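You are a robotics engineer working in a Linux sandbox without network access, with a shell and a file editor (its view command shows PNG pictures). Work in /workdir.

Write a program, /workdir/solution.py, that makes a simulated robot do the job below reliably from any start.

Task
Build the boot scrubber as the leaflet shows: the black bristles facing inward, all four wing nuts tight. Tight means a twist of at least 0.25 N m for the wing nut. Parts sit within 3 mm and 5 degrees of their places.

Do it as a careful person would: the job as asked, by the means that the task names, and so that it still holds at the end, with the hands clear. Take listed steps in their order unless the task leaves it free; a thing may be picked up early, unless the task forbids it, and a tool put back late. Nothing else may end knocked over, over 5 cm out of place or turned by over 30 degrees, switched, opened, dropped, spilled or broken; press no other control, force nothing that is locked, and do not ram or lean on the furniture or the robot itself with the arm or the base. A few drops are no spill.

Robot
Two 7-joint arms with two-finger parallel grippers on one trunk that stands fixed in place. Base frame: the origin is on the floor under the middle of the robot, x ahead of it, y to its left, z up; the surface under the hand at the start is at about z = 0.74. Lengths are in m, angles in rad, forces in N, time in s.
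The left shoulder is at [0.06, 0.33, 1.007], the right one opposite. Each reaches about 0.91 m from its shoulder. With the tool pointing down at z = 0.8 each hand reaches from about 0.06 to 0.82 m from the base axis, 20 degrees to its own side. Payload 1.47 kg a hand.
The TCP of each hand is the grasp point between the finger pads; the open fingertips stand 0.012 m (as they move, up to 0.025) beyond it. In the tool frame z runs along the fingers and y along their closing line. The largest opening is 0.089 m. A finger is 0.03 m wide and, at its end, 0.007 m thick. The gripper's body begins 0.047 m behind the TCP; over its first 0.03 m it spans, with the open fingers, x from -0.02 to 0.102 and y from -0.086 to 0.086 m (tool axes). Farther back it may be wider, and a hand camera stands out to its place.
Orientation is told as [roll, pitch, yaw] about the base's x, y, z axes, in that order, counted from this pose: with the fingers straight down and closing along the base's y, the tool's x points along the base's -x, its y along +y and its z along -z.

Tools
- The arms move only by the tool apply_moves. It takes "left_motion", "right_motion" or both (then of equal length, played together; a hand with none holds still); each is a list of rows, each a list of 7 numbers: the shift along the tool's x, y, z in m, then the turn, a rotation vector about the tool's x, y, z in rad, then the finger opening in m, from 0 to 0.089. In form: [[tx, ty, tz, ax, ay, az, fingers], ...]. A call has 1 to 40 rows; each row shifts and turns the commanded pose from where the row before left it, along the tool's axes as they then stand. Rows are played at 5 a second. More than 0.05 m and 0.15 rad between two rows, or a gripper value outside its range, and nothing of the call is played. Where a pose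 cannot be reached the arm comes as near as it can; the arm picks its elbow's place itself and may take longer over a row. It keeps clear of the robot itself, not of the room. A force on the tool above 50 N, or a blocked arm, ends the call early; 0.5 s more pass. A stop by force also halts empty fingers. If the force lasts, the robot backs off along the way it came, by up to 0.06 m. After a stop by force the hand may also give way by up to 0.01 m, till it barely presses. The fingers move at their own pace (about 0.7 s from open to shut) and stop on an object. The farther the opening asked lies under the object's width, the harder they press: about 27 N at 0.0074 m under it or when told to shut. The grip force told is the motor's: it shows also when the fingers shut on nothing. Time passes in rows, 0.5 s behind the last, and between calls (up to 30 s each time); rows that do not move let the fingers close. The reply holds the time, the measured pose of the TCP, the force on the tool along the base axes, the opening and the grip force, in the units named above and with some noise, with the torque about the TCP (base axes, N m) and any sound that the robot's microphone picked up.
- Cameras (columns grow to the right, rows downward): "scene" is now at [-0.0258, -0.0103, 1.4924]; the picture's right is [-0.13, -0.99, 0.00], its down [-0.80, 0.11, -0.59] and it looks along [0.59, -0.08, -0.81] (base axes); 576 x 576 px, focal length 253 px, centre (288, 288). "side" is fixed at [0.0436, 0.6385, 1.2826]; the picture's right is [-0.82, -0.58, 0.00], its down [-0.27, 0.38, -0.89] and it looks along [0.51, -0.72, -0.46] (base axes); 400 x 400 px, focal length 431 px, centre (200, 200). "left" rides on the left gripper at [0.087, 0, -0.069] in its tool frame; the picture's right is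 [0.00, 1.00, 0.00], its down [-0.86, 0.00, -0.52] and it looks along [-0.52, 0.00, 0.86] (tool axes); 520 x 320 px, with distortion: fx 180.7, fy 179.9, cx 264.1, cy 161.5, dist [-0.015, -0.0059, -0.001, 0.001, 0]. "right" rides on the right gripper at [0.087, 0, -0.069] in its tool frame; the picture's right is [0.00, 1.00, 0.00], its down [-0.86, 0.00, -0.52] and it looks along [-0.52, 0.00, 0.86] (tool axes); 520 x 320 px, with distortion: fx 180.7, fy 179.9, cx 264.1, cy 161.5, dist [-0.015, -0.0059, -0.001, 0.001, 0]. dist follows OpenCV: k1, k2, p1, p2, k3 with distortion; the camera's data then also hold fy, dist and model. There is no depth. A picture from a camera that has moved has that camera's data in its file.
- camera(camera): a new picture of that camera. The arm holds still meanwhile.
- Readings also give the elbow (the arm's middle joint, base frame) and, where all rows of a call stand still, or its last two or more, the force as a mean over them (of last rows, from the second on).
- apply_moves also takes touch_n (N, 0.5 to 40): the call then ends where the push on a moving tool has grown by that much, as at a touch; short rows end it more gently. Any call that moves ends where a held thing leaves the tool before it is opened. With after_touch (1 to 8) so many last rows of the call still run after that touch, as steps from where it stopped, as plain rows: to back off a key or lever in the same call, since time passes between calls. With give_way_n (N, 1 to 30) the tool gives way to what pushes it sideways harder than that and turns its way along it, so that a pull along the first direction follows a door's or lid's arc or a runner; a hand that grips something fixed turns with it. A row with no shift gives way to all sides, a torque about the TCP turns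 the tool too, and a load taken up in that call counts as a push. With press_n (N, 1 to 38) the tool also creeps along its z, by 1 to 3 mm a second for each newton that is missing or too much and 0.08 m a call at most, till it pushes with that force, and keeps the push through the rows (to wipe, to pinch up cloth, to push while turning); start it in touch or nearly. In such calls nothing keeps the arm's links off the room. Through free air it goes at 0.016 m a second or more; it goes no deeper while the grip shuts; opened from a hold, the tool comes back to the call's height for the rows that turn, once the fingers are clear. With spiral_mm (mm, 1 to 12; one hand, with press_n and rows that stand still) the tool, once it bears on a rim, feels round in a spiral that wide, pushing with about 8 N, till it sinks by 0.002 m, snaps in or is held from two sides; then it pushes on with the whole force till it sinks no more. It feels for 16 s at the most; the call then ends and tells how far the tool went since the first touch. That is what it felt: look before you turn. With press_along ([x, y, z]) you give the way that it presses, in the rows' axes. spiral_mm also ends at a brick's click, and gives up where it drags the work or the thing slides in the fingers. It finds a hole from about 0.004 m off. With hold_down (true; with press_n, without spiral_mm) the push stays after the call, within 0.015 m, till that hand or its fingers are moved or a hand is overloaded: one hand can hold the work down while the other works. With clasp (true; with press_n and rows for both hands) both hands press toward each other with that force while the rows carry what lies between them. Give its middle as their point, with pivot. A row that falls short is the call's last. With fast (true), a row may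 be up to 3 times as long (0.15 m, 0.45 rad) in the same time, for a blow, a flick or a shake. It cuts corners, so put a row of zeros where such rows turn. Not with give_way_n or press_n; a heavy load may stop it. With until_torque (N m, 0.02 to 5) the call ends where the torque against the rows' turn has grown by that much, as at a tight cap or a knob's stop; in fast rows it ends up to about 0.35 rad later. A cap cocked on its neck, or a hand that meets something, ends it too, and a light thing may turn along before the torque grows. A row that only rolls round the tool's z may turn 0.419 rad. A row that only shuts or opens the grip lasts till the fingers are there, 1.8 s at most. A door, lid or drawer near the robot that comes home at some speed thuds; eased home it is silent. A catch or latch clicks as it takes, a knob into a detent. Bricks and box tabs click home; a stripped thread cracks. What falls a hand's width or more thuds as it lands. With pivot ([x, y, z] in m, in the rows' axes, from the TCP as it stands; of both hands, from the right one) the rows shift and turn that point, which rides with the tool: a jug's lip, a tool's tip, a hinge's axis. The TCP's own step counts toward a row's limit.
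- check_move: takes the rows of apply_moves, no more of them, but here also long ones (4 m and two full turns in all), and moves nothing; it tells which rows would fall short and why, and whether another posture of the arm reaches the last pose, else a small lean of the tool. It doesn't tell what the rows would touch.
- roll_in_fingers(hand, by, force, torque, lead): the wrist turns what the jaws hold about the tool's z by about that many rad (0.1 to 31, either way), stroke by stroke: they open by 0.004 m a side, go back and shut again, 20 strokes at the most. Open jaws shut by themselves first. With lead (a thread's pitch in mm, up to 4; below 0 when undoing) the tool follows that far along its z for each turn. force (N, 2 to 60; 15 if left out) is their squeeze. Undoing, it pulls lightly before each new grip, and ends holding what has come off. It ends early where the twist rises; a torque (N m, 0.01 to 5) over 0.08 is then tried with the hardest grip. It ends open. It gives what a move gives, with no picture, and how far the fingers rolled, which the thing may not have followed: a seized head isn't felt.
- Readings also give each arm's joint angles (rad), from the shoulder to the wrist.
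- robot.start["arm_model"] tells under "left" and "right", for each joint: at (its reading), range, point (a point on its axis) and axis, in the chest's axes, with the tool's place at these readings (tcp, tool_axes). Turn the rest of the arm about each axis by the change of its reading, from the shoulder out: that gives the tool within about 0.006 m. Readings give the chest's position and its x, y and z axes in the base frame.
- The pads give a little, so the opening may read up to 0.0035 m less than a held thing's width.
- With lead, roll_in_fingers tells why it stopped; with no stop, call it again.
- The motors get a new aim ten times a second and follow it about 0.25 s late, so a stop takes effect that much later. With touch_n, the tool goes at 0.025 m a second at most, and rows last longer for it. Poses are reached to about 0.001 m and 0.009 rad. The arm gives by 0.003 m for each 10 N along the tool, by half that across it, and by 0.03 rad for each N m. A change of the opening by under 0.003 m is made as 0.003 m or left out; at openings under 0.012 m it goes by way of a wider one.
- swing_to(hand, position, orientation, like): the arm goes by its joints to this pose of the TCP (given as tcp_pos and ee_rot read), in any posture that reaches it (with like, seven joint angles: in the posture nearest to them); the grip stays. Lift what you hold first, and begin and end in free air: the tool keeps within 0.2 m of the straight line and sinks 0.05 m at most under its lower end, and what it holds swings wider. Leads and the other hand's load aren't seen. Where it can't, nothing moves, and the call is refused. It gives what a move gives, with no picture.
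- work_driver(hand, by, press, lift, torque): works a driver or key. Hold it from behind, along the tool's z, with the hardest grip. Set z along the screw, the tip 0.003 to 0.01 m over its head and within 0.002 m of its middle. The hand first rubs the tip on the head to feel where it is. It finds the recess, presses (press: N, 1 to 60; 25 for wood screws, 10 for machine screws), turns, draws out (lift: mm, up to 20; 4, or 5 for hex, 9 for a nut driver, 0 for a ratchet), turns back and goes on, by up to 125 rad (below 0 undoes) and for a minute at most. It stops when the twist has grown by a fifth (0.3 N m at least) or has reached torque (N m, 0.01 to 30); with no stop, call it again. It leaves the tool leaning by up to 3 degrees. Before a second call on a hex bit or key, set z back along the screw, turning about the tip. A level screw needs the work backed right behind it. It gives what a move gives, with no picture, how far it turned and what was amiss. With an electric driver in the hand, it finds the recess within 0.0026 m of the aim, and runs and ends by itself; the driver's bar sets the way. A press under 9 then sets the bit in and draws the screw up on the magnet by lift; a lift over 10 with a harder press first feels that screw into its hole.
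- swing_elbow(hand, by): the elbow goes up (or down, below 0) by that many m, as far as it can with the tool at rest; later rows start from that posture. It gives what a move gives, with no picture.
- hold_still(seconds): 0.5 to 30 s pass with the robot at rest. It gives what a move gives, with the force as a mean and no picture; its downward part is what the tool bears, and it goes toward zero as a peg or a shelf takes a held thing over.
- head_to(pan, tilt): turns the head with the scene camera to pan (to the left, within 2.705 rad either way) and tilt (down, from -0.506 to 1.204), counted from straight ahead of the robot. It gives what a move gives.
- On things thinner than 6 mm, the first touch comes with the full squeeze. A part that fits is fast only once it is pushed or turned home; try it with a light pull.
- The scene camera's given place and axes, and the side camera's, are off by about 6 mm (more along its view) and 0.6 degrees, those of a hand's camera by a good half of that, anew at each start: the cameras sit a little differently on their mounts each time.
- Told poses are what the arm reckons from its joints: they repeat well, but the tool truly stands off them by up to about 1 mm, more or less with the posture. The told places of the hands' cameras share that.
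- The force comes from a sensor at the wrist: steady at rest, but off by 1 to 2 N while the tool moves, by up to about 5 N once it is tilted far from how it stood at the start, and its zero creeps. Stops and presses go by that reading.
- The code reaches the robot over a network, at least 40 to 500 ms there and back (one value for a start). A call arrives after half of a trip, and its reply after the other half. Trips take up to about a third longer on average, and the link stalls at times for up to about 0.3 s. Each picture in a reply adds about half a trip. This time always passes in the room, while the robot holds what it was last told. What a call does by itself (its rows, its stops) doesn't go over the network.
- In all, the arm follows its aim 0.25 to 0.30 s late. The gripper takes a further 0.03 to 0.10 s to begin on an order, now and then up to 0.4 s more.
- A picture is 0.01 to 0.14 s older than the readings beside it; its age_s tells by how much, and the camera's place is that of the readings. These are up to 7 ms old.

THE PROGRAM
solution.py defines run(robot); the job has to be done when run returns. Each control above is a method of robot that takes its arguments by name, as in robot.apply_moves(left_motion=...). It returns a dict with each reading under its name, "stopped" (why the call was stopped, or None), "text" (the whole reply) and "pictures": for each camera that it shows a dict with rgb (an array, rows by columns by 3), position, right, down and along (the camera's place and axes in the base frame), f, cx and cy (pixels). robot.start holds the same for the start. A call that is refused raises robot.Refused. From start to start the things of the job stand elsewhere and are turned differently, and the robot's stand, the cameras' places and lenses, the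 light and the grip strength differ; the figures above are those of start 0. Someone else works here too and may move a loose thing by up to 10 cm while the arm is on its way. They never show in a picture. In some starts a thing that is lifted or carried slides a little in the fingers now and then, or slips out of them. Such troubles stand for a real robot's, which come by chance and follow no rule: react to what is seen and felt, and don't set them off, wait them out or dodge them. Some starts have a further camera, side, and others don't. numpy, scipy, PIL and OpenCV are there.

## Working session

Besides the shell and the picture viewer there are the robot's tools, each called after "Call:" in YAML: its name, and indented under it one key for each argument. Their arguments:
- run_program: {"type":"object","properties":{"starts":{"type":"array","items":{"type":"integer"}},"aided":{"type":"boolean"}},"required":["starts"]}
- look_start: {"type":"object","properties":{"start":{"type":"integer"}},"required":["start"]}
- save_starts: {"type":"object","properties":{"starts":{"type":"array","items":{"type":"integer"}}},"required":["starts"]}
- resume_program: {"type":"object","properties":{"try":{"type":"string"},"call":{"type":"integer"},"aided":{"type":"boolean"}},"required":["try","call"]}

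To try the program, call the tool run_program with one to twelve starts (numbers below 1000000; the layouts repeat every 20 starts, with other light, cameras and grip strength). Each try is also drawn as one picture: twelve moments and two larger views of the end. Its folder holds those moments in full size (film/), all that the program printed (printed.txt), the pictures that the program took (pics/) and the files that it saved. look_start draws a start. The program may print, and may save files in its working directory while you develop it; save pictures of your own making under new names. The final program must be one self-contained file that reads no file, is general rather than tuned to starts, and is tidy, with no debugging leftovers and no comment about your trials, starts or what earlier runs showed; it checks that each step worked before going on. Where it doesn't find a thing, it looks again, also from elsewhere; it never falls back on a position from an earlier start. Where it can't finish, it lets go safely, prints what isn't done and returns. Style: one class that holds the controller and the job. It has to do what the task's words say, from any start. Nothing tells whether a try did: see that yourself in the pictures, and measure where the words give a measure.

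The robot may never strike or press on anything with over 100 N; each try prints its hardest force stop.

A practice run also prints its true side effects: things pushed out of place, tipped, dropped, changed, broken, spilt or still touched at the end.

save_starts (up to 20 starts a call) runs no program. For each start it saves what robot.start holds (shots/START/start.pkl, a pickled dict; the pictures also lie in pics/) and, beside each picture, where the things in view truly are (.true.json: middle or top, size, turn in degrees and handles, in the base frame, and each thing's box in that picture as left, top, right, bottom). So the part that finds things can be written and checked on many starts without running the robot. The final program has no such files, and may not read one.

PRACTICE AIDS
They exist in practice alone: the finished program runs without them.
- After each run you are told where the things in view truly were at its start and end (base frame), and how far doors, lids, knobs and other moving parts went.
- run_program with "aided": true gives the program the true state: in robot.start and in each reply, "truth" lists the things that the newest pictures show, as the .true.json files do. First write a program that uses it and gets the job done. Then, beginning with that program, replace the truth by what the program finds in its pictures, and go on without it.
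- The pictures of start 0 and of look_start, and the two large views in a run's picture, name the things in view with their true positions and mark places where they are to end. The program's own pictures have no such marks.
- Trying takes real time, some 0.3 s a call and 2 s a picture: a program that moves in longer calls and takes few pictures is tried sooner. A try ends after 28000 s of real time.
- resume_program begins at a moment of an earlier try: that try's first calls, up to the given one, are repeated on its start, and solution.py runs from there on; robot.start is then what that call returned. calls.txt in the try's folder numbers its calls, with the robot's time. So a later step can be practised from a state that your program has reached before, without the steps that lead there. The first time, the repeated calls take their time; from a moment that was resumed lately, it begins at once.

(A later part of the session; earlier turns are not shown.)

```bash
cd /workdir/dev; cat src/40_plan.py; cat devtail.py
```

```text
# ---------------------------------------------------------------- planning

BOTH_WAYS = (0, np.pi)
FLIP = pose(axes=HAND_DOWN)
TOPS = {"frame": 0.012, "peg board": 0.008, "rest": 0.004}      # where other things can stand on these
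NUT_HOLD = 0.029                    # the TCP above the foot of a nut that is held by its wing tips
# Per kind, in the order of the leaflet. seats: the poses in the frame's axes by which each place can be taken.
# entry: how far above its seat a part first meets the frame. anchor: the point to hold it by. offsets: other places
# along it. tips: how far the fingertips stay above its foot. spare, slack: the extra opening to take it and to let
# it go. landings: the tilts in degrees from which it falls upright, or at least one step nearer to that.
PARTS = {
    "sole brush": Record(
        seats=[[flat(0, y, 0.012, yaw) for yaw in BOTH_WAYS] for y in (-0.031, 0.031)], entry=0.020,
        anchor=(0, 0, 0.014), offsets=(0, 0.02, -0.02, 0.04, -0.04), tips=(0.003, 0.008), spare=0.024, slack=0.006,
        axes=(1, 2), landings=(0, 25, 45, 90, 125)),
    "mud bar": Record(
        seats=[[flat(-0.110, 0, 0.012, yaw + np.pi / 2) for yaw in BOTH_WAYS]], entry=0.027,
        anchor=(0, 0, 0.0225), offsets=(0, 0.018, -0.018, 0.036, -0.036), tips=(0.017, 0.026), spare=0.026,
        slack=0.008, axes=(1, 2), landings=()),
    "side brush": Record(
        seats=[[flat(0, -0.105, 0.052)], [flat(0, 0.105, 0.052, np.pi)]], entry=0.056,
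        anchor=(0, 0.01, 0.02), offsets=(0, 0.02, -0.02, 0.068, -0.068), tips=(0.006, 0.016, 0.028), spare=0.026,
        slack=0.014, axes=(1, 2), landings=(0, 15, 30)),
    "wing nut": Record(
        seats=[[flat(x, y, 0.092, yaw) for yaw in np.arange(12) * np.pi / 6]
               for x in (-0.065, 0.065) for y in (-0.105, 0.105)], entry=0.016,
        anchor=(0, 0, 0.015), offsets=(0,), tips=(0.004, 0.007, 0.010), spare=0.014, slack=0.013,
        axes=(0, 1), landings=(0, 15, 30, 90)),
}


def middle_of(thing):
    return carry(thing.place, SHAPES[thing.kind].middle)


def right_way_up(kind, place):
    """The mud bar and the side brush are the same upside down."""
    if kind in ("mud bar", "side brush") and place[2, 2] < 0:
        return place @ pose((0, 0, SHAPES[kind].size[2]), np.diag([-1.0, 1.0, -1.0]))
    return place


def arm_terms(hand, tool):
    """The wrist's place as seen from the shoulder, the tool's lean and yaw, and the twist of the last joint."""
    wrist = carry(tool, -0.247 * UP) - (0.06, 0.33 * SIDE[hand], 1.007)
    heading, lean = np.arctan2(wrist[1], wrist[0]), swing(-UP, tool[:3, 2])
    ahead = spin(-lean) @ -tool[:3, 0]
    twist = (SIDE[hand] * (np.arctan2(ahead[1], ahead[0]) - heading) + 0.15) % (2 * np.pi) - 0.15
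    return Record(radius=np.hypot(*wrist[:2]), limit=np.sqrt(max(0.642 ** 2 - wrist[2] ** 2, 0)) + 0.076,
                  outward=unit(wrist * (1, 1, 0)), lean=lean, twist=twist, yaw=heading + SIDE[hand] * twist)


def upright_tool(hand, point, twist):
    """The tool pointing down at a point, with that twist of the last joint."""
    yaw = np.arctan2(point[1] - 0.33 * SIDE[hand], point[0] - 0.06) + SIDE[hand] * twist
    return pose(point, spin(UP * yaw) @ HAND_DOWN)


def strain(hand, tool):
    """How awkward a pose is for the arm; infinite where it is out of reach or would straighten the wrist."""
    arm = arm_terms(hand, tool)
    if not (0.24 < arm.radius < arm.limit and 0.1 < arm.twist < 5.9 and arm.outward[0] > 0.2
            and tool[:3, 2] @ arm.outward < 0.3 + 2 * max(arm.radius - 0.5, 0)):
        return np.inf
    return (40 * max(arm.radius - arm.limit + 0.025, 0) + 3 * max(abs(arm.twist - 3) - 2.5, 0)
            + 2 * np.linalg.norm(arm.lean) + 3 * max(-SIDE[hand] * tool[1, 3], 0))


def within_reach(hand, tool):
    arm = arm_terms(hand, tool)
    return shifted(tool, arm.outward * (np.clip(arm.radius, 0.25, arm.limit + 0.003) - arm.radius))


def route(hand, start, goal, step=0.045, turn=0.14):
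    """Poses from start to goal that set off and arrive gently and keep the last joint within its range."""
    one, two = arm_terms(hand, start), arm_terms(hand, goal)
    angle = abs(two.yaw - one.yaw) + np.linalg.norm(two.lean - one.lean)
    count = int(np.pi / 2 * max(gap(start, goal)[0] / step, angle / turn)) + 1
    return [pose(start[:3, 3] * (1 - s) + goal[:3, 3] * s,
                 spin(one.lean * (1 - s) + two.lean * s) @ spin(UP * (one.yaw * (1 - s) + two.yaw * s)) @ HAND_DOWN)
            for s in (1 - np.cos(np.pi * np.arange(1, count + 1) / count)) / 2]


def rows_through(start, poses, width):
    steps = [inverse(a) @ b for a, b in zip([start, *poses], poses)]
    return [[*map(float, step[:3, 3]), *map(float, Rotation.from_matrix(step[:3, :3]).as_rotvec()),
             float(np.clip(width, 0, 0.089))] for step in steps]


def cloud_of(things):
    return np.vstack([carry(thing.place, SHAPES[thing.kind].cloud) for thing in things]).astype(np.float32)


def room_for(solids, place, cloud, floor=True):
    """How far the solids, put at that place, keep from the cloud's points and the bench; 0.03 at most."""
    local = carry(inverse(place).astype(np.float32), cloud)
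    room = 0.03
    for solid in solids:
        low, high = solid.corners.min(0) - room, solid.corners.max(0) + room
        near = local[(local[:, 2] > low[2]) & (local[:, 2] < high[2])]
        near = near[np.all((near > low) & (near < high), 1)]
        room = min(room, -depth_in(solid, near).max(initial=-1))
        if floor:
            room = min(room, carry(place, solid.corners)[:, 2].min() - TABLE)
    return room


def crowding(tool, width, cloud):
    """The cost of having the hand at a pose: none with room to spare, infinite where it would run into something."""
    solids = hand_solids(round(width * 1000))
    fingers, body = room_for(solids[:4], tool, cloud, False), room_for(solids[4:], tool, cloud)
    if fingers < -0.002 or body < 0.001:
        return np.inf
    return 400 * max(0.005 - fingers, 0) + 150 * max(0.015 - body, 0)


def grasps(thing):
    """The ways to take a thing: the tool's pose, the thing's pose in the shut hand, its width there, and a cost."""
    part, place = PARTS[thing.kind], thing.place
    cloud = carry(place, SHAPES[thing.kind].cloud)
    for axis, flip, lean, offset in itertools.product(part.axes, (1, -1), (0, 0.2, -0.2, 0.4, -0.4), part.offsets):
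        closing = place[:3, axis] * flip
        if abs(closing[2]) > 0.72:
            continue
        approach = spin(closing * lean) @ unit(closing * closing[2] - UP)
        base = pose(carry(place, np.add(part.anchor, (offset, 0, 0))),
                    np.c_[np.cross(closing, approach), closing, approach])
        local = carry(inverse(base), cloud)
        window = local[abs(local[:, 0]) < 0.015]
        foot = carry(base, window)[:, 2].min()
        for rank, tips in enumerate(part.tips):
            tips = np.clip(base[2, 3] - foot - 0.005, 0.001, tips) if tilt(place) > 0.5 and not rank else tips
            depth = (base[2, 3] - foot - tips - 0.012 * abs(base[2, 0])) / -approach[2]
            pinched = window[window[:, 2] < depth - 0.002, 1]
            width = np.ptp(pinched) if len(pinched) > 3 else 0
            if not 0.003 < width < 0.075 or axis == 0 and depth < 0.003:
                continue
            shut = nudged(base, np.array([0, (pinched.min() + pinched.max()) / 2, depth - fingertip(width), 0, 0, 0]))
            tip = pose((0, 0, fingertip(width)))
            for askew, spare in itertools.product((0, 0.18, -0.18), (part.spare, part.spare / 2)):
                yield Record(tool=shut @ tip @ pose(axes=spin((askew, 0, 0))) @ pose((0, 0, -0.006 * bool(askew)))
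                             @ inverse(tip), hold=inverse(shut) @ place, width=width, axis=axis, low=tips < 0.002,
                             opening=min(width + spare, 0.089), offset=offset,
                             cost=25 * abs(offset) + 0.7 * rank + abs(lean) + 8 * abs(askew) + 0.6 * (spare < part.spare))




# ======== development logging
import pickle as _pk, time as _tm, traceback as _tb
np.set_printoptions(precision=4, suppress=True, linewidth=200)
_LOG = open('log.txt', 'w', buffering=1); _REC = []; _S = Record(depth=0, n=0, pics=0, truth={}, t=0)
def _say(*a): print(f'{_S.n:4d} p{_S.pics:3d} {_S.t:6.0f}', ' ' * _S.depth, *a, file=_LOG)
def _short(x):
    if isinstance(x, np.ndarray) and x.shape == (4, 4): return f'<{x[0,3]:.4f} {x[1,3]:.4f} {x[2,3]:.4f} y{np.degrees(np.arctan2(x[1,0],x[0,0])):.1f} t{np.degrees(tilt(x)):.1f}>'
    if isinstance(x, Record):
        if hasattr(x, 'grasp'): g = x.grasp; return f'plan({x.hand} c{x.cost:.1f} seat{getattr(x,"seat","-")} ax{g.axis} off{g.offset} w{g.width:.3f} op{g.opening:.3f} gc{g.cost:.1f} {_short(g.tool)} tw{arm_terms(x.hand,g.tool).twist:.1f} -> {_short(x.poses[-1])} tw{arm_terms(x.hand,x.poses[-1]).twist:.1f})'
        if hasattr(x, 'kind'): return x.kind + _short(x.place)
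        if hasattr(x, 'rgb'): return 'view'
    if isinstance(x, (list, tuple)): return '[' + ' '.join(_short(i) for i in x[:6]) + ']'
    if isinstance(x, dict): return ''
    if isinstance(x, float): return f'{x:.4f}'
    return str(x)
class _Proxy:
    def __init__(self, robot): self._r = robot; self.start = robot.start; self.Refused = robot.Refused
    def __getattr__(self, name):
        f = getattr(self._r, name)
        def g(**k):
            _S.n += 1
            try: r = f(**k)
            except self.Refused as e: _say('REFUSED', name, e); _REC.append((name, k, str(e))); raise
            _S.t = r.get('t', _S.t); c = {a: b for a, b in r.items() if a != 'pictures'}
            c['pictures'] = {a: {**b, 'rgb': cv2.imencode('.png', b['rgb'])[1].tobytes()} for a, b in (r.get('pictures') or {}).items()}
            _S.pics += len(c['pictures']); _REC.append((name, k, c))
            if r.get('stopped'): _say('STOP', r['stopped'][:150], {a: b for a, b in k.items() if 'motion' not in a})
            if name == 'check_move' and 'short' in r['text']: _say('CHECK', r['text'][:200].replace('\n', ' '))
            for line in r.get('text', '').split('\n'):
                if 'sound' in line.lower() or 'heard' in line.lower(): _say('SOUND', line[:150])
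            if r.get('truth'): _S.truth = r['truth']
            return r
        return g
def _wrap(name):
    f = getattr(Scrubber, name)
    def g(self, *a, **k):
        if name in _HEAD: _say('>', name, *map(_short, a))
        _S.depth += 1; t0 = _tm.process_time()
        try: r = f(self, *a, **k)
        finally: _S.depth -= 1
        extra = ''
        for x in a:
            if isinstance(x, Record) and hasattr(x, 'kind'):
                extra += ' ' + _short(x) + (' hold' + _short(FLIP @ x.hold) if getattr(x, 'hold', None) is not None else '')
                c = [o for o in _S.truth if o['name'] == x.kind]
                if c and name in ('inspect', 'track', 'measure_hold', 'is_seated'):
                    o = min(c, key=lambda o: np.linalg.norm(middle_of(x) - o['centre'])); extra += f' ERR{((middle_of(x) - o["centre"]) * 1e3).round(1)} tt{o["tilt"]}'
        if name in ('survey', 'spot'): extra = ' '.join(_short(t) for t in self.things) if name == 'survey' else _short(self.things[-1:])
        if name in ('track_frame', 'measure_frame'): extra = _short(self.frame) + (str(self.corrections[a[0]]) if name == 'measure_frame' else '')
        _say(name, '=', _short(r), extra, f'cpu{_tm.process_time() - t0:.1f}')
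        return r
    setattr(Scrubber, name, g)
_HEAD = ('mount', 'pick', 'insert', 'relay', 'tighten', 'hand_over')
for _n in ('survey', 'measure_frame', 'recognise', 'inspect', 'track', 'measure_hold', 'track_frame', 'plan_mounting', 'plan_relay', 'carry_to', 'is_seated', 'spot', 'plan_turning', 'is_on_seat') + _HEAD:
    if hasattr(Scrubber, _n): _wrap(_n)
_fit = fit_edges
def fit_edges(*a, **k):
    r = _fit(*a, **k); _S.sup = getattr(_S, 'sup', []) + [round(float(r[1]), 2)]; return r
_say0 = _say
def _say(*a):
    sup = getattr(_S, 'sup', []); _S.sup = []; _say0(*a, *(['sup', sup[:8], len(sup)] if sup else []))
_play = Scrubber.play
def _p(self, hand, rows, **o):
    r = _play(self, hand, rows, **o)
    if o: _say('  play', len(rows), o, 'z%.4f' % self.tool(hand)[2, 3], 'w%.4f' % self.width(hand), 'F', self.readings[hand + '_force'], 'T', self.readings[hand + '_wrist_torque'], 'tw%.2f' % arm_terms(hand, self.tool(hand)).twist)
    return r
Scrubber.play = _p
def run(robot):
    job = Scrubber(_Proxy(robot))
    try: job.work()
    except Exception: _say(_tb.format_exc()); print(_tb.format_exc()[-600:])
    _say('END', [(t.kind, t.seat) for t in job.things if t.seat is not None])
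    if not getattr(robot, 'replay', False): _pk.dump((dict(robot.start), _REC), open('rec.pkl', 'wb'))
```

```bash
cd /workdir/dev; sed -n 1,330p src/50_job.py
```

```text
# ---------------------------------------------------------------- the controller and the job

class Scrubber:
    def __init__(self, robot):
        self.robot = robot
        self.readings = dict(robot.start)
        self.rng = np.random.default_rng(0)
        self.corrections = {name: np.zeros(6) for name in ("scene", "left", "right")}
        self.bench = self.frame = None
        self.things = []                # everything believed to be on the bench; seat is set once a part is mounted
        self.parked = set()

    # ------------------------------------------------------------ moving

    def call(self, control, **arguments):
        reply = getattr(self.robot, control)(**arguments)
        self.readings.update(reply)
        return reply

    def tool(self, hand):
        axes = Rotation.from_euler("xyz", self.readings[hand + "_ee_rot"]).as_matrix() @ HAND_DOWN
        return pose(self.readings[hand + "_tcp_pos"], axes)

    def width(self, hand):
        return self.readings[hand + "_width"]

    def play(self, hand, rows, **options):
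        """Plays the rows; gives the reason if they were cut short."""
        self.parked.discard(hand)
        for first in range(0, len(rows), 40):
            stopped = self.call("apply_moves", **{hand + "_motion": rows[first:first + 40]}, **options)["stopped"]
            if stopped:
                return stopped
        return None

    def follow(self, hand, poses, opening, **options):
        return self.play(hand, rows_through(self.tool(hand), [*poses, poses[-1]], opening), **options)

    def glide(self, hand, goal, opening, step=0.02, **options):
        return self.follow(hand, route(hand, self.tool(hand), goal, step, 0.1), opening, **options)

    def settle(self, hand, goal, opening):
        """Works off what is left between the tool and the goal."""
        for _ in range(3):
            distance, angle = gap(self.tool(hand), goal)
            if distance < 0.0003 and angle < 0.003 or self.glide(hand, goal, opening):
                return

    def fingers(self, hand, opening):
        self.play(hand, [[0, 0, 0, 0, 0, 0, float(np.clip(opening, 0, 0.089))]])

    def can_follow(self, hand, goals):
        """Whether the arm can pass through these poses."""
        poses = [self.tool(hand)]
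        for goal in goals:
            *way, last = route(hand, poses[-1], goal, 0.35, 1.2)
            poses += [*(within_reach(hand, point) for point in way), last]
        rows = rows_through(poses[0], poses[1:], self.width(hand))
        try:
            return "short" not in self.robot.check_move(**{hand + "_motion": rows})["text"]
        except self.robot.Refused:
            return False

    def cloud(self, without=None):
        return cloud_of([thing for thing in self.things if thing is not without])

    def travel(self, hand, goal, opening, held=None):
        """Goes up, across and down to the goal, high enough to clear everything with the hand and what it holds."""
        start, cloud = self.tool(hand), self.cloud(held) if self.things else np.zeros((0, 3))
        solids = hand_solids(round(1000 * (self.width(hand) if held else max(opening, self.width(hand)))))

        def room(tool):
            load = room_for(SHAPES[held.kind].hull, tool @ held.hold, cloud) if held else 1
            return min(room_for(solids, tool, cloud[::2]), load)

        for height in np.arange(min(start[2, 3], goal[2, 3]), 1.16, 0.012):
            over = [within_reach(hand, shifted(end, UP * max(height - end[2, 3], 0))) for end in (start, goal)]
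            if all(room(within_reach(hand, tool)) > 0.016 for tool in [over[0], *route(hand, *over, 0.04, 0.4)]):
                break
        poses = [start]
        for corner in (*over, goal):
            if max(gap(poses[-1], corner)) > 0.0005:
                *way, last = route(hand, poses[-1], corner, 0.035 if held else 0.045, 0.13)
                poses += [*(within_reach(hand, tool) for tool in way), last]
        return self.follow(hand, poses[1:] or [goal], opening)

    def park(self, hand):
        if hand not in self.parked:
            self.travel(hand, upright_tool(hand, (0.24, 0.48 * SIDE[hand], 1.05), 0.9), 0.06)
            self.parked.add(hand)

    def take_turn(self, hand):
        self.park("left" if hand == "right" else "right")

    # ------------------------------------------------------------ seeing

    def look(self, camera):
        view = make_view(camera, self.robot.camera(camera=camera)["pictures"][camera], self.corrections[camera])
        if camera in SIDE:
            mask_hand(view, self.tool(camera), self.width(camera))
        return view

    def look_at_bench(self, tilt_down=0.95):
        for hand in sorted(SIDE, key=lambda hand: -SIDE[hand] * self.tool(hand)[1, 3]):
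            self.park(hand)
        self.call("head_to", pan=0.0, tilt=tilt_down)
        return self.look("scene")

    def look_from(self, hand, point, twist=None):
        """A picture with the hand as near above the point as reach and room allow."""
        now, cloud = arm_terms(hand, self.tool(hand)).twist, self.cloud()
        twists = sorted(np.arange(0.4, 5.7, 0.4), key=lambda t: abs(t - (now if twist is None else twist)))
        for rise, twist in itertools.product(np.arange(0, 0.25, 0.03), twists[:5]):
            tool = within_reach(hand, upright_tool(hand, point + UP * rise, twist))
            if room_for(hand_solids(70), tool, cloud) > 0.02:
                break
        self.take_turn(hand)
        self.travel(hand, tool, 0.07)
        return self.look(hand)

    def look_round(self, hand, point, height, count=2):
        """Pictures of a point from several sides."""
        now = arm_terms(hand, self.tool(hand)).twist
        far = within_reach(hand, upright_tool(hand, point + UP * height, now))
        first = 0.6 if np.linalg.norm(far[:2, 3] - point[:2]) > 0.03 else np.clip(now, 0.6, 5.4)
        views = []
        for k in range(count):
            twist = first + (1.4 if first < 3 else -1.4) * k
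            aside = upright_tool(hand, point, twist)[:3, 1] * 0.03 * (-1) ** k
            views.append(self.look_from(hand, point + aside + UP * height, twist))
        return views

    def floors_near(self, point, others, loose):
        """Heights at which something near that point could rest."""
        tops = [thing.place[2, 3] + TOPS[thing.kind] for thing in others if thing.kind in TOPS
                and np.linalg.norm(cloud_of([thing])[:, :2] - point[:2], axis=1).min() < 0.05]
        if loose and others:
            cloud = cloud_of(others)
            near = cloud[(np.linalg.norm(cloud[:, :2] - point[:2], axis=1) < 0.09) & (cloud[:, 2] < TABLE + 0.11), 2]
            tops += [*self.rng.choice(near, 6)] if len(near) else []
        return np.array([TABLE] * max(len(tops), 1) + tops)

    def add_thing(self, kind, place):
        self.things.append(Record(kind=kind, place=right_way_up(kind, place), seat=None, hold=None))
        return self.things[-1]

    def loose(self, kind):
        return [thing for thing in self.things if thing.kind == kind and thing.seat is None]

    def forget(self, things):
        self.things = [thing for thing in self.things if not any(thing is other for other in things)]

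    def spot(self, views, kinds, loose=False):
        """Notes where things of these kinds seem to be, the most convincing first."""
        kinds = list(kinds)
        while kinds:
            finds = {kind: locate(views, kind, np.array([0.55, 0, TABLE + 0.02]), 0.9, self.bench, self.things,
                                  self.rng, [TABLE + 0.004 * (kind == "mud bar")], loose) for kind in dict.fromkeys(kinds)}
            finds = {kind: find for kind, find in finds.items() if find and find.quality > 0.5}
            if not finds:
                return
            kind = max(finds, key=lambda kind: finds[kind].quality)
            self.add_thing(kind, finds[kind].place)
            kinds.remove(kind)

    def measure_frame(self, hand, known):
        """Measures the frame from several sides, and with it how the hand's camera sits on its mount."""
        middle = middle_of(self.frame) * (1, 1, 0)
        stops = [(0.5, -0.09, 0.06, 0.93), (1.8, -0.02, -0.09, 0.98), (3.1, 0.0, 0.0, 0.91), (4.4, -0.08, -0.03, 0.91),
                 (5.6, -0.03, 0.09, 0.99)]
        views = [self.look_from(hand, middle + (x, y * SIDE[hand], z), twist) for twist, x, y, z in stops]
        guesses, spread = [self.frame.place], [0.002, 0.002, 0.0004, 0.001, 0.001, 0.005]
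        if not known:
            others = [thing for thing in self.things if thing is not self.frame]
            find = locate(views, "frame", middle + UP * TABLE, 0.25, self.bench, others, self.rng, [TABLE])
            if not find:
                return False
            guesses, spread = [find.place, find.place @ flat(-0.0252, 0, 0, np.pi)], [0.01, 0.01, *spread[2:5], 0.05]
        fits = [fit_edges(views, SHAPES["frame"], guess, spread, (12, 8, 5, 3, 2, 1.5), self.loose_brushes(),
                          (self.corrections[hand], [0.004, 0.004, 0.006, 0.008, 0.008, 0.008])) for guess in guesses]
        place, support, correction = max(fits, key=lambda fit: fit[1])
        if support < 0.6:
            return False
        self.move_frame(place)
        self.corrections[hand] = correction
        return True

    def loose_brushes(self):
        return [thing for thing in self.things if "brush" in thing.kind]

    def move_frame(self, place):
        for thing in self.things:
            if thing.seat is not None:
                thing.place = place @ inverse(self.frame.place) @ thing.place
        self.frame.place = place

    def survey(self):
        """Finds the bench and all that is on it, and sets the three cameras right by the frame."""
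        for tilt_down in (0.95, 0.85, 1.05):
            view = self.look_at_bench(tilt_down)
            self.bench, self.things = find_bench(view), []
            if not self.bench:
                continue
            self.spot([view], ["leaflet"])
            self.spot([view], ["frame"])
            self.frame = next(iter(self.loose("frame")), None)
            if self.frame and self.measure_frame("left", False) and self.measure_frame("right", True):
                break
        else:
            raise RuntimeError("the frame was not found")
        view = self.look_at_bench(tilt_down)
        self.corrections["scene"] = fit_edges([view], SHAPES["frame"], self.frame.place, np.zeros(6), (12, 8, 5, 3, 1.5),
                                              mount=(np.zeros(6), [0.006, 0.006, 0.012, 0.012, 0.012, 0.012]))[2]
        self.bench, self.things = find_bench(view) or self.bench, [self.frame]
        for kinds in (["leaflet"], ["sole brush", "side brush"] * 2, ["peg board"], ["rest"]):
            self.spot([view], kinds)
        for rest in self.loose("rest"):
            self.add_thing("mud bar", shifted(rest.place, UP * 0.004))
        self.spot([view], ["wing nut"] * 4)

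    def recognise(self, views, kind, near, radius):
        """The pose of the thing of that kind that the close views show near a point, if there is one."""
        model, others = SHAPES[kind], [thing for thing in self.things if thing.kind != kind or thing.seat is not None]
        screens, fits, tried = [thing for thing in others if thing.kind != "leaflet"], [], []
        for _ in range(3):
            for loose in (False, True):
                find = locate(views, kind, near, radius, self.bench, others + tried, self.rng,
                              self.floors_near(near, others, loose), loose)
                if find and find.quality > 0.4:
                    step = model.size[0] / 40
                    place, support, _ = fit_edges(views, model, find.place, [step + 0.002, step + 0.002, 0.002 + 0.003 * loose,
                                                  0.15 * loose, 0.15 * loose, 0.1], (7, 4, 2.5, 1.5), screens)
                    fits.append(Record(kind=kind, place=place, support=support, merit=support - 0.07 * loose))
            best = max(fits, key=lambda fit: fit.merit, default=None)
            if not best or best.support > 0.5:
                return best and right_way_up(kind, best.place)
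            tried.append(max(fits[-2:], key=lambda fit: fit.merit))
        return None

    def nearer_hand(self, point):
        return min(SIDE, key=lambda hand: np.hypot(point[0] - 0.06, point[1] - 0.33 * SIDE[hand]))

    def inspect(self, thing, hand=None):
        """Looks closely where the thing should be, and round it. Tells whether it is there, and notes how it lies."""
        point = middle_of(thing)
        hand = hand or self.nearer_hand(point)
        small = thing.kind == "wing nut"
        for radius, height in ((0.05, 0.06 if small else 0.11), (0.16, 0.13 if small else 0.17)):
            views = self.look_round(hand, point, height)
            place = self.recognise(views, thing.kind, point, radius + SHAPES[thing.kind].size[0] / 3)
            if place is not None:
                thing.place = place
                self.forget([other for other in self.loose(thing.kind) if other is not thing
                             and np.linalg.norm(middle_of(other) - middle_of(thing)) < 0.02])
                return radius < 0.1 or self.inspect_again(thing, hand)
        return False

    def inspect_again(self, thing, hand):
        point = middle_of(thing)
        views = self.look_round(hand, point, 0.06 if thing.kind == "wing nut" else 0.11)
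        place = self.recognise(views, thing.kind, point, 0.03 + SHAPES[thing.kind].size[0] / 3)
        if place is not None:
            thing.place = place
        return place is not None

    def overviews(self):
        """Ever more thorough looks over the whole bench."""
        yield [self.look_at_bench()]
        for hand in SIDE:
            for x, y in itertools.product((0.35, 0.58), (0.05, 0.28, 0.5)):
                yield self.look_round(hand, np.array([x, y * SIDE[hand], TABLE]), 0.24)

    def find(self, kind):
        """A loose part of that kind, seen from close by."""
        overviews = self.overviews()
        while True:
            while self.loose(kind):
                plans = [(self.plan_mounting(thing, SIDE, False), thing) for thing in self.loose(kind)]
                plan, thing = min(plans, key=lambda pair: pair[0].cost if pair[0] else np.inf)
                if self.inspect(thing, plan and plan.hand):
                    return thing
                self.forget([thing])
            views = next(overviews, None)
            if not views:
                raise RuntimeError(f"no loose {kind} was found")
            self.spot(views, [kind] * (len(self.free_seats(kind)) + 1), loose=True)

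    def track(self, thing, view, reach=7):
        """Follows small shifts of a lying thing in a new picture. Tells whether it is still there."""
        level = np.abs(thing.place[2, :3])
        spread = np.r_[0.003 * (1 - level) + 0.0003, 0.05 * level + 0.003]
        screens = [other for other in self.things if other is not thing and other.kind not in ("leaflet", "wing nut")]
        place, support, _ = fit_edges([view], SHAPES[thing.kind], thing.place, spread, (reach, 3, 1.5), screens)
        if support < 0.5 or gap(place, thing.place)[0] > 0.008:
            return False
        thing.place = place
        return True

    def measure_hold(self, hand, thing, view):
        """Measures how the thing sits in the fingers, where it may have slid or swung. Tells whether it is seen there."""
        if abs(self.width(hand) - thing.width) > 0.004:
            return False
        tool, closing = self.tool(hand), np.abs(thing.hold[1, :3])
        down, small = np.abs(thing.hold[2, :3]), thing.kind == "wing nut"
        spread = np.r_[0.0012 - 0.0006 * closing + 0.002 * down, 0.012 + 0.06 * closing + 0.03 * small]
        pinch = pose((0, 0, fingertip(thing.width) - 0.008))
        best = (None, 0, -1)
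        for shift, sag, swung in sorted(itertools.product((0, 0.008, -0.008), (0, 0.005, 0.011, -0.005), (0, 0.12, -0.12)),
                                        key=np.count_nonzero):
            guess = tool @ pinch @ pose((shift, 0, sag), spin((0, swung, 0))) @ inverse(pinch) @ thing.hold
            place, support, _ = fit_edges([view], SHAPES[thing.kind], guess, spread, (10, 5, 2.5, 1.5))
            merit = support - 0.03 * np.count_nonzero((shift, sag, swung))
            best = max(best, (place, support, merit), key=lambda fit: fit[2])
            if best[1] > 0.8:
                break
        if best[1] < 0.45:
            return False
        thing.place, thing.hold = best[0], inverse(tool) @ best[0]
        return True

    def track_frame(self, view):
        screens = [thing for thing in self.things if thing.kind in PARTS]
        place, support, _ = fit_edges([view], SHAPES["frame"], self.frame.place, [0.001, 0.001, 0, 0, 0, 0.003],
                                      (4, 2.5, 1.5), screens)
        if support > 0.4:
            self.move_frame(place)
        return support > 0.4

    # ------------------------------------------------------------ choosing grasps
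```

```bash
cd /workdir/dev; sed -n 330,620p src/50_job.py
```

```text
    def free_seats(self, kind):
        taken = [thing.seat for thing in self.things if thing.kind == kind]
        return [seat for seat in range(len(PARTS[kind].seats)) if seat not in taken]

    def cheapest(self, thing, hands, follow_up, check):
        """The cheapest grasp together with what follow_up makes of it: a record with cost and poses, or None."""
        cloud, sequels, plans = self.cloud(thing), {}, []
        cloud = cloud[np.linalg.norm(cloud - middle_of(thing), axis=1) < 0.35]
        options = [(grasp.cost + strain(hand, grasp.tool), hand, grasp) for grasp in grasps(thing) for hand in hands]
        for cost, hand, grasp in sorted(options, key=lambda option: option[0]):
            if cost >= min([plan.cost for plan in plans], default=np.inf):
                break
            key = hand, grasp.hold.tobytes()
            if sequels.get(key, True) is None:
                continue
            cost += crowding(grasp.tool, grasp.opening, cloud)
            if cost < np.inf and key not in sequels:
                sequels[key] = follow_up(hand, grasp)
            if cost < np.inf and sequels[key]:
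                plan = Record(**{**vars(sequels[key]), "cost": cost + sequels[key].cost}, hand=hand, grasp=grasp)
                if plan.cost < min([other.cost for other in plans], default=np.inf) and (
                        not check or self.can_follow(hand, [grasp.tool, *plan.poses])):
                    plans.append(plan)
        return plans[-1] if plans else None

    def plan_mounting(self, thing, hands, check=True):
        """How to take the thing and put it straight on a free seat, if that can be done."""
        part, cloud = PARTS[thing.kind], self.cloud(thing)

        def seating(hand, grasp):
            if grasp.axis != part.axes[0] or tilt(FLIP @ grasp.hold) > 0.55:
                return None
            options = []
            for seat in self.free_seats(thing.kind):
                if thing.kind == "wing nut" and not self.stroke_range(hand, seat, cloud):
                    continue
                for local in part.seats[seat]:
                    tool = self.frame.place @ local @ inverse(grasp.hold)
                    over = shifted(tool, UP * (part.entry + 0.004))
                    cost = max(strain(hand, tool), strain(hand, over)) + 2 * gap(tool, grasp.tool)[0]
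                    cost += 0.1 * abs(arm_terms(hand, tool).twist - arm_terms(hand, grasp.tool).twist)
                    options.append(Record(cost=cost, seat=seat, local=local, poses=[over, tool]))
            best = None
            for option in sorted(options, key=lambda option: option.cost):
                if option.cost >= (best.cost if best else np.inf):
                    break
                option.cost += crowding(option.poses[1], grasp.width + part.slack, cloud) / 2
                best = option if option.cost < (best.cost if best else np.inf) else best
            return best

        return self.cheapest(thing, hands, seating, check)

    def free_spots(self, thing):
        """Points of the bench with room all round, the nearest first."""
        cloud = self.cloud(thing)
        spots = np.array(list(itertools.product(np.arange(0.25, 0.72, 0.025), np.arange(-0.6, 0.6, 0.025), [TABLE])))
        room = KDTree(cloud[cloud[:, 2] < TABLE + 0.1, :2]).query(spots[:, :2])[0]
        room = np.minimum(room, inside_bench(self.bench, spots)) - SHAPES[thing.kind].size[0] / 2
        costs = 3 * np.linalg.norm(spots - middle_of(thing), axis=1) + 60 * np.maximum(0.045 - room, 0)
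        return [(costs[k], spots[k]) for k in np.argsort(costs) if room[k] > 0.012]

    def plan_relay(self, thing):
        """How to set the thing down so that it stands upright, or nearer to that, and within reach of a free seat."""
        part, cloud, model = PARTS[thing.kind], self.cloud(thing), SHAPES[thing.kind]
        spots, now = self.free_spots(thing), np.degrees(tilt(thing.place))
        if now < 8:
            hands = [hand for hand in SIDE if self.serves(hand, thing.kind, cloud)]
            spots = [(cost, spot) for cost, spot in spots if np.linalg.norm(spot - middle_of(thing)) > 0.05 and any(
                strain(hand, upright_tool(hand, spot + UP * 0.1, 3)) < 0.5 for hand in hands)]

        def landing(hand, grasp):
            for rank, angle in enumerate(part.landings or (0,)):
                for sign in (1, -1) if angle else (1,):
                    attitude = spin((sign * np.radians(angle), 0, 0))
                    tool = pose(axes=attitude) @ inverse(grasp.hold)
                    lean = np.arccos(-tool[2, 2])
                    if angle > max(now - 25, 0) or lean > 1.1:
                        continue
                    tips = np.vstack([solid.corners for solid in hand_solids(round(1000 * (grasp.width + part.slack)))])
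                    drop = max(carry(pose(axes=attitude), model.corners)[:, 2].min() - carry(tool, tips)[:, 2].min() + 0.002, 0)
                    if drop > 0.008:
                        continue
                    foot = -attitude @ model.middle * (1, 1, 0) - UP * ((model.corners @ attitude[2]).min() - drop)
                    options = [(cost + strain(hand, tool), tool) for cost, spot in spots[:120:2]
                               for yaw in np.arange(12) * np.pi / 6
                               for tool in [flat(*spot, yaw) @ pose(foot, attitude) @ inverse(grasp.hold)]]
                    for cost, tool in sorted(options, key=lambda option: option[0])[:25]:
                        if cost < np.inf and crowding(tool, grasp.width + part.slack, cloud) < 1.5:
                            return Record(cost=cost + angle / 25 + 4 * (angle > 60) + 200 * drop,
                                          poses=[shifted(tool, UP * 0.02), tool])
            return None

        return self.cheapest(thing, SIDE, landing, True)

    def serves(self, hand, kind, cloud):
        """Whether the hand can work at a free seat of that kind."""
        if kind == "wing nut":
            return any(self.stroke_range(hand, seat, cloud) for seat in self.free_seats(kind))
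        return any(strain(hand, upright_tool(hand, (self.frame.place @ PARTS[kind].seats[seat][0])[:3, 3] + UP * 0.08, 3))
                   < np.inf for seat in self.free_seats(kind))

    def stroke_range(self, hand, seat, cloud):
        """The twists at which a tightening half turn on that stud begins and ends, if the hand can make one."""
        point = (self.frame.place @ PARTS["wing nut"].seats[seat][0])[:3, 3] + UP * NUT_HOLD
        if strain(hand, upright_tool(hand, point + UP * 0.02, 3)) == np.inf:
            return None
        tall = cloud[cloud[:, 2] > point[2] + 0.01]
        twists = 0.3 + np.arange(14) * np.pi / 8
        costs = [crowding(upright_tool(hand, point, twist), 0.055, tall) for twist in twists]
        cost, low = min((max(costs[k:k + 9]) + 0.1 * abs(k - 3), twists[k]) for k in range(6))
        return (low, low + np.pi)[::-SIDE[hand]] if cost < np.inf else None

    # ------------------------------------------------------------ handling

    def pick(self, thing, plan):
        """Takes the thing as planned and lifts it. Tells whether it is held, and how is known."""
        hand, grasp = plan.hand, plan.grasp
        relative = inverse(thing.place) @ grasp.tool
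        top = carry(inverse(grasp.tool) @ thing.place, SHAPES[thing.kind].corners)[:, 2].min()
        back = pose((0, 0, top - fingertip(grasp.opening) - 0.018))
        self.take_turn(hand)
        self.travel(hand, within_reach(hand, grasp.tool @ back), grasp.opening)
        if not self.track(thing, self.look(hand)):
            return False
        goal = thing.place @ relative
        near = goal @ pose((0, 0, back[2, 3] + 0.012))
        self.glide(hand, near, grasp.opening, touch_n=6)
        self.settle(hand, near, grasp.opening)
        beyond = pose((0, 0, 0.004 + fingertip(grasp.width) - fingertip(grasp.opening)) * UP * grasp.low)
        touched = self.glide(hand, goal @ beyond, grasp.opening, 0.005 if grasp.low else 0.01, touch_n=4 if grasp.low else 6)
        short = (inverse(self.tool(hand)) @ goal)[2, 3]
        if touched and short > 0.004:
            self.glide(hand, within_reach(hand, goal @ back), grasp.opening)
            return False
        self.settle(hand, shifted(goal, UP * 0.0005 * grasp.low), grasp.opening)
        self.fingers(hand, 0)
        thing.hold, thing.width = grasp.hold, grasp.width
        if abs(self.width(hand) - grasp.width) < 0.004:
            thing.width = self.width(hand)
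            self.glide(hand, within_reach(hand, shifted(self.tool(hand), UP * 0.02)), 0, 0.008)
            if self.measure_hold(hand, thing, self.look(hand)):
                return True
            if self.width(hand) > 0.002:
                self.glide(hand, goal, 0, 0.008, touch_n=5)
        self.let_go(hand, thing, grasp.opening)
        return False

    def let_go(self, hand, thing, opening):
        """Opens the fingers and draws them back along their length, clear of the thing."""
        self.fingers(hand, opening)
        tool = self.tool(hand)
        top = carry(inverse(tool) @ thing.place, SHAPES[thing.kind].corners)[:, 2].min()
        self.glide(hand, tool @ pose((0, 0, np.clip(top - fingertip(opening) - 0.008, -0.06, -0.01))), opening, 0.012)
        thing.hold = None

    def carry_to(self, hand, thing, goal):
        """Carries the held thing. If it slips out, notes where and tells so."""
        stopped = self.travel(hand, goal, 0, thing)
        thing.place = self.tool(hand) @ thing.hold
        if self.width(hand) < thing.width - 0.003:
            thing.place = flat(*thing.place[:2, 3], TABLE)
            thing.hold = None
        return thing.hold is not None

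    def relay(self, thing, plan):
        hand = plan.hand
        if not self.pick(thing, plan):
            return
        goal = plan.poses[1]
        if self.carry_to(hand, thing, plan.poses[0]):
            self.glide(hand, shifted(goal, UP * -0.002), 0, 0.005, touch_n=4)
            thing.place = self.tool(hand) @ thing.hold
            self.let_go(hand, thing, thing.width + PARTS[thing.kind].slack)

    def insert(self, thing, plan):
        """Lowers the held part onto its seat, looking at part and frame before each push. Tells whether it went home."""
        hand, part = plan.hand, PARTS[thing.kind]
        home = 0.011 if thing.kind == "wing nut" else 0.0015       # a nut sinks only as far as the thread
        if not self.carry_to(hand, thing, within_reach(hand, self.frame.place @ shifted(plan.local, UP * (part.entry + 0.012)) @ inverse(thing.hold))):
            return False
        misses = 0
        for _ in range(10):
            view = self.look(hand)
            if not self.measure_hold(hand, thing, view):
                return False
            self.track_frame(view)
            seat = self.frame.place @ plan.local
            height = max(inverse(seat)[2] @ thing.place @ (x, 0, 0, 1) for x in SHAPES[thing.kind].size[0] * np.array((-0.4, 0.4)))
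            if height < home:
                return True
            goal = seat @ inverse(thing.hold)
            if height > part.entry - 0.004:
                aside = 0.0004 * misses * spin(UP * 2.4 * misses)[0] * (misses > 1)
                goal = shifted(goal, aside)
                over = shifted(goal, UP * (part.entry + 0.002))
                far = gap(self.tool(hand), over)[0] > 0.014
                self.glide(hand, shifted(self.tool(hand), UP * (over[2, 3] - self.tool(hand)[2, 3]).clip(0)), 0) if misses else None
                self.settle(hand, over, 0)
                self.glide(hand, shifted(goal, UP * -0.002), 0, 0.006, touch_n=4 if thing.kind == "wing nut" else 7)
                misses += 1
            else:
                self.glide(hand, shifted(goal, UP * -0.002), 0, 0.004, touch_n=14)
        return False

    def is_seated(self, thing, plan):
        """Looks whether the part that was let go sits on its seat."""
        seat = self.frame.place @ plan.local
        screens = [other for other in self.things if other is not thing and other.kind != "leaflet"]
        tool = self.tool(plan.hand)
        self.glide(plan.hand, within_reach(plan.hand, shifted(tool, UP * 0.03)), self.width(plan.hand))
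        place, support, _ = fit_edges([self.look(plan.hand)], SHAPES[thing.kind], thing.place,
                                      [0.001, 0.001, 0.003, 0.02, 0.03, 0.01], (5, 2.5, 1.5), screens)
        thing.place = place
        off = inverse(seat) @ place
        limit = 0.012 if thing.kind == "wing nut" else 0.0025
        return support > 0.5 and np.hypot(*off[:2, 3]) < 0.0025 and abs(off[2, 3]) < limit and tilt(off) < 0.06

    def tighten(self, hand, thing):
        """Runs the nut down its stud in half turns and pulls it tight. Tells whether it is tight on the brush."""
        begin, end = self.stroke_range(hand, thing.seat, self.cloud(thing))
        seat = (self.frame.place @ PARTS["wing nut"].seats[thing.seat][0])[:3, 3]
        point = np.r_[seat[:2], thing.place[2, 3] + NUT_HOLD]
        level = upright_tool(hand, point, end)
        left = (np.arctan2(*thing.place[1::-1, 0]) - np.arctan2(*level[1::-1, 1])) % np.pi
        start = upright_tool(hand, point, end + SIDE[hand] * left)
        self.travel(hand, shifted(start, UP * 0.025), 0.056)
        self.settle(hand, shifted(start, UP * 0.025), 0.056)
        self.glide(hand, start, 0.056, 0.008, touch_n=5)
        for _ in range(30):
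            self.settle(hand, start, 0.056)
            self.fingers(hand, 0)
            if abs(self.width(hand) - 0.041) > 0.004:
                break
            low = self.tool(hand)[2, 3] - NUT_HOLD - seat[2] < 0.002
            count = int(left / (0.1 if low else 0.39)) + 1
            stopped = self.play(hand, [[0, 0, 0, 0, 0, left / count, 0]] * count, press_n=4, until_torque=0.4)
            point[2] = max(self.tool(hand)[2, 3], seat[2] + NUT_HOLD - 0.002)
            if stopped:
                self.call("hold_still", seconds=1.0)
                thing.place = self.tool(hand) @ flat(0, 0, NUT_HOLD, np.pi / 2) @ FLIP
                self.let_go(hand, thing, 0.056)
                return True
            self.fingers(hand, 0.056)
            turned = arm_terms(hand, self.tool(hand)).twist
            start, left = upright_tool(hand, point, turned + SIDE[hand] * np.pi), abs(turned + SIDE[hand] * np.pi - end)
            self.play(hand, [[0, 0, 0, 0, 0, -np.pi / 8, 0.056]] * 8)
        self.let_go(hand, thing, 0.056)
        return False

    # ------------------------------------------------------------ the job

    def mount(self, kind):
        """Puts one more part of that kind in its place."""
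        for _ in range(12):
            thing = self.find(kind)
            plan = self.plan_mounting(thing, SIDE)
            if not plan:
                plan = self.plan_relay(thing)
                if not plan:
                    raise RuntimeError(f"there is no way to take the {kind}")
                self.relay(thing, plan)
            elif self.pick(thing, plan):
                home = self.insert(thing, plan)
                if thing.hold is None:
                    continue
                self.let_go(plan.hand, thing, thing.width + PARTS[kind].slack)
                if home and self.is_seated(thing, plan):
                    thing.seat = plan.seat
                    if kind != "wing nut" or self.tighten(plan.hand, thing):
                        return
                    raise RuntimeError("a nut did not tighten")
        raise RuntimeError(f"a {kind} would not go into its place")

    def work(self):
        try:
            self.survey()
            for kind in PARTS:
                while self.free_seats(kind):
                    self.mount(kind)
            print("The boot scrubber is built.")
        except (RuntimeError, self.robot.Refused) as trouble:
            print("Not finished:", trouble)
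        for hand in SIDE:
            self.park(hand)


def run(robot):
    Scrubber(robot).work()
```

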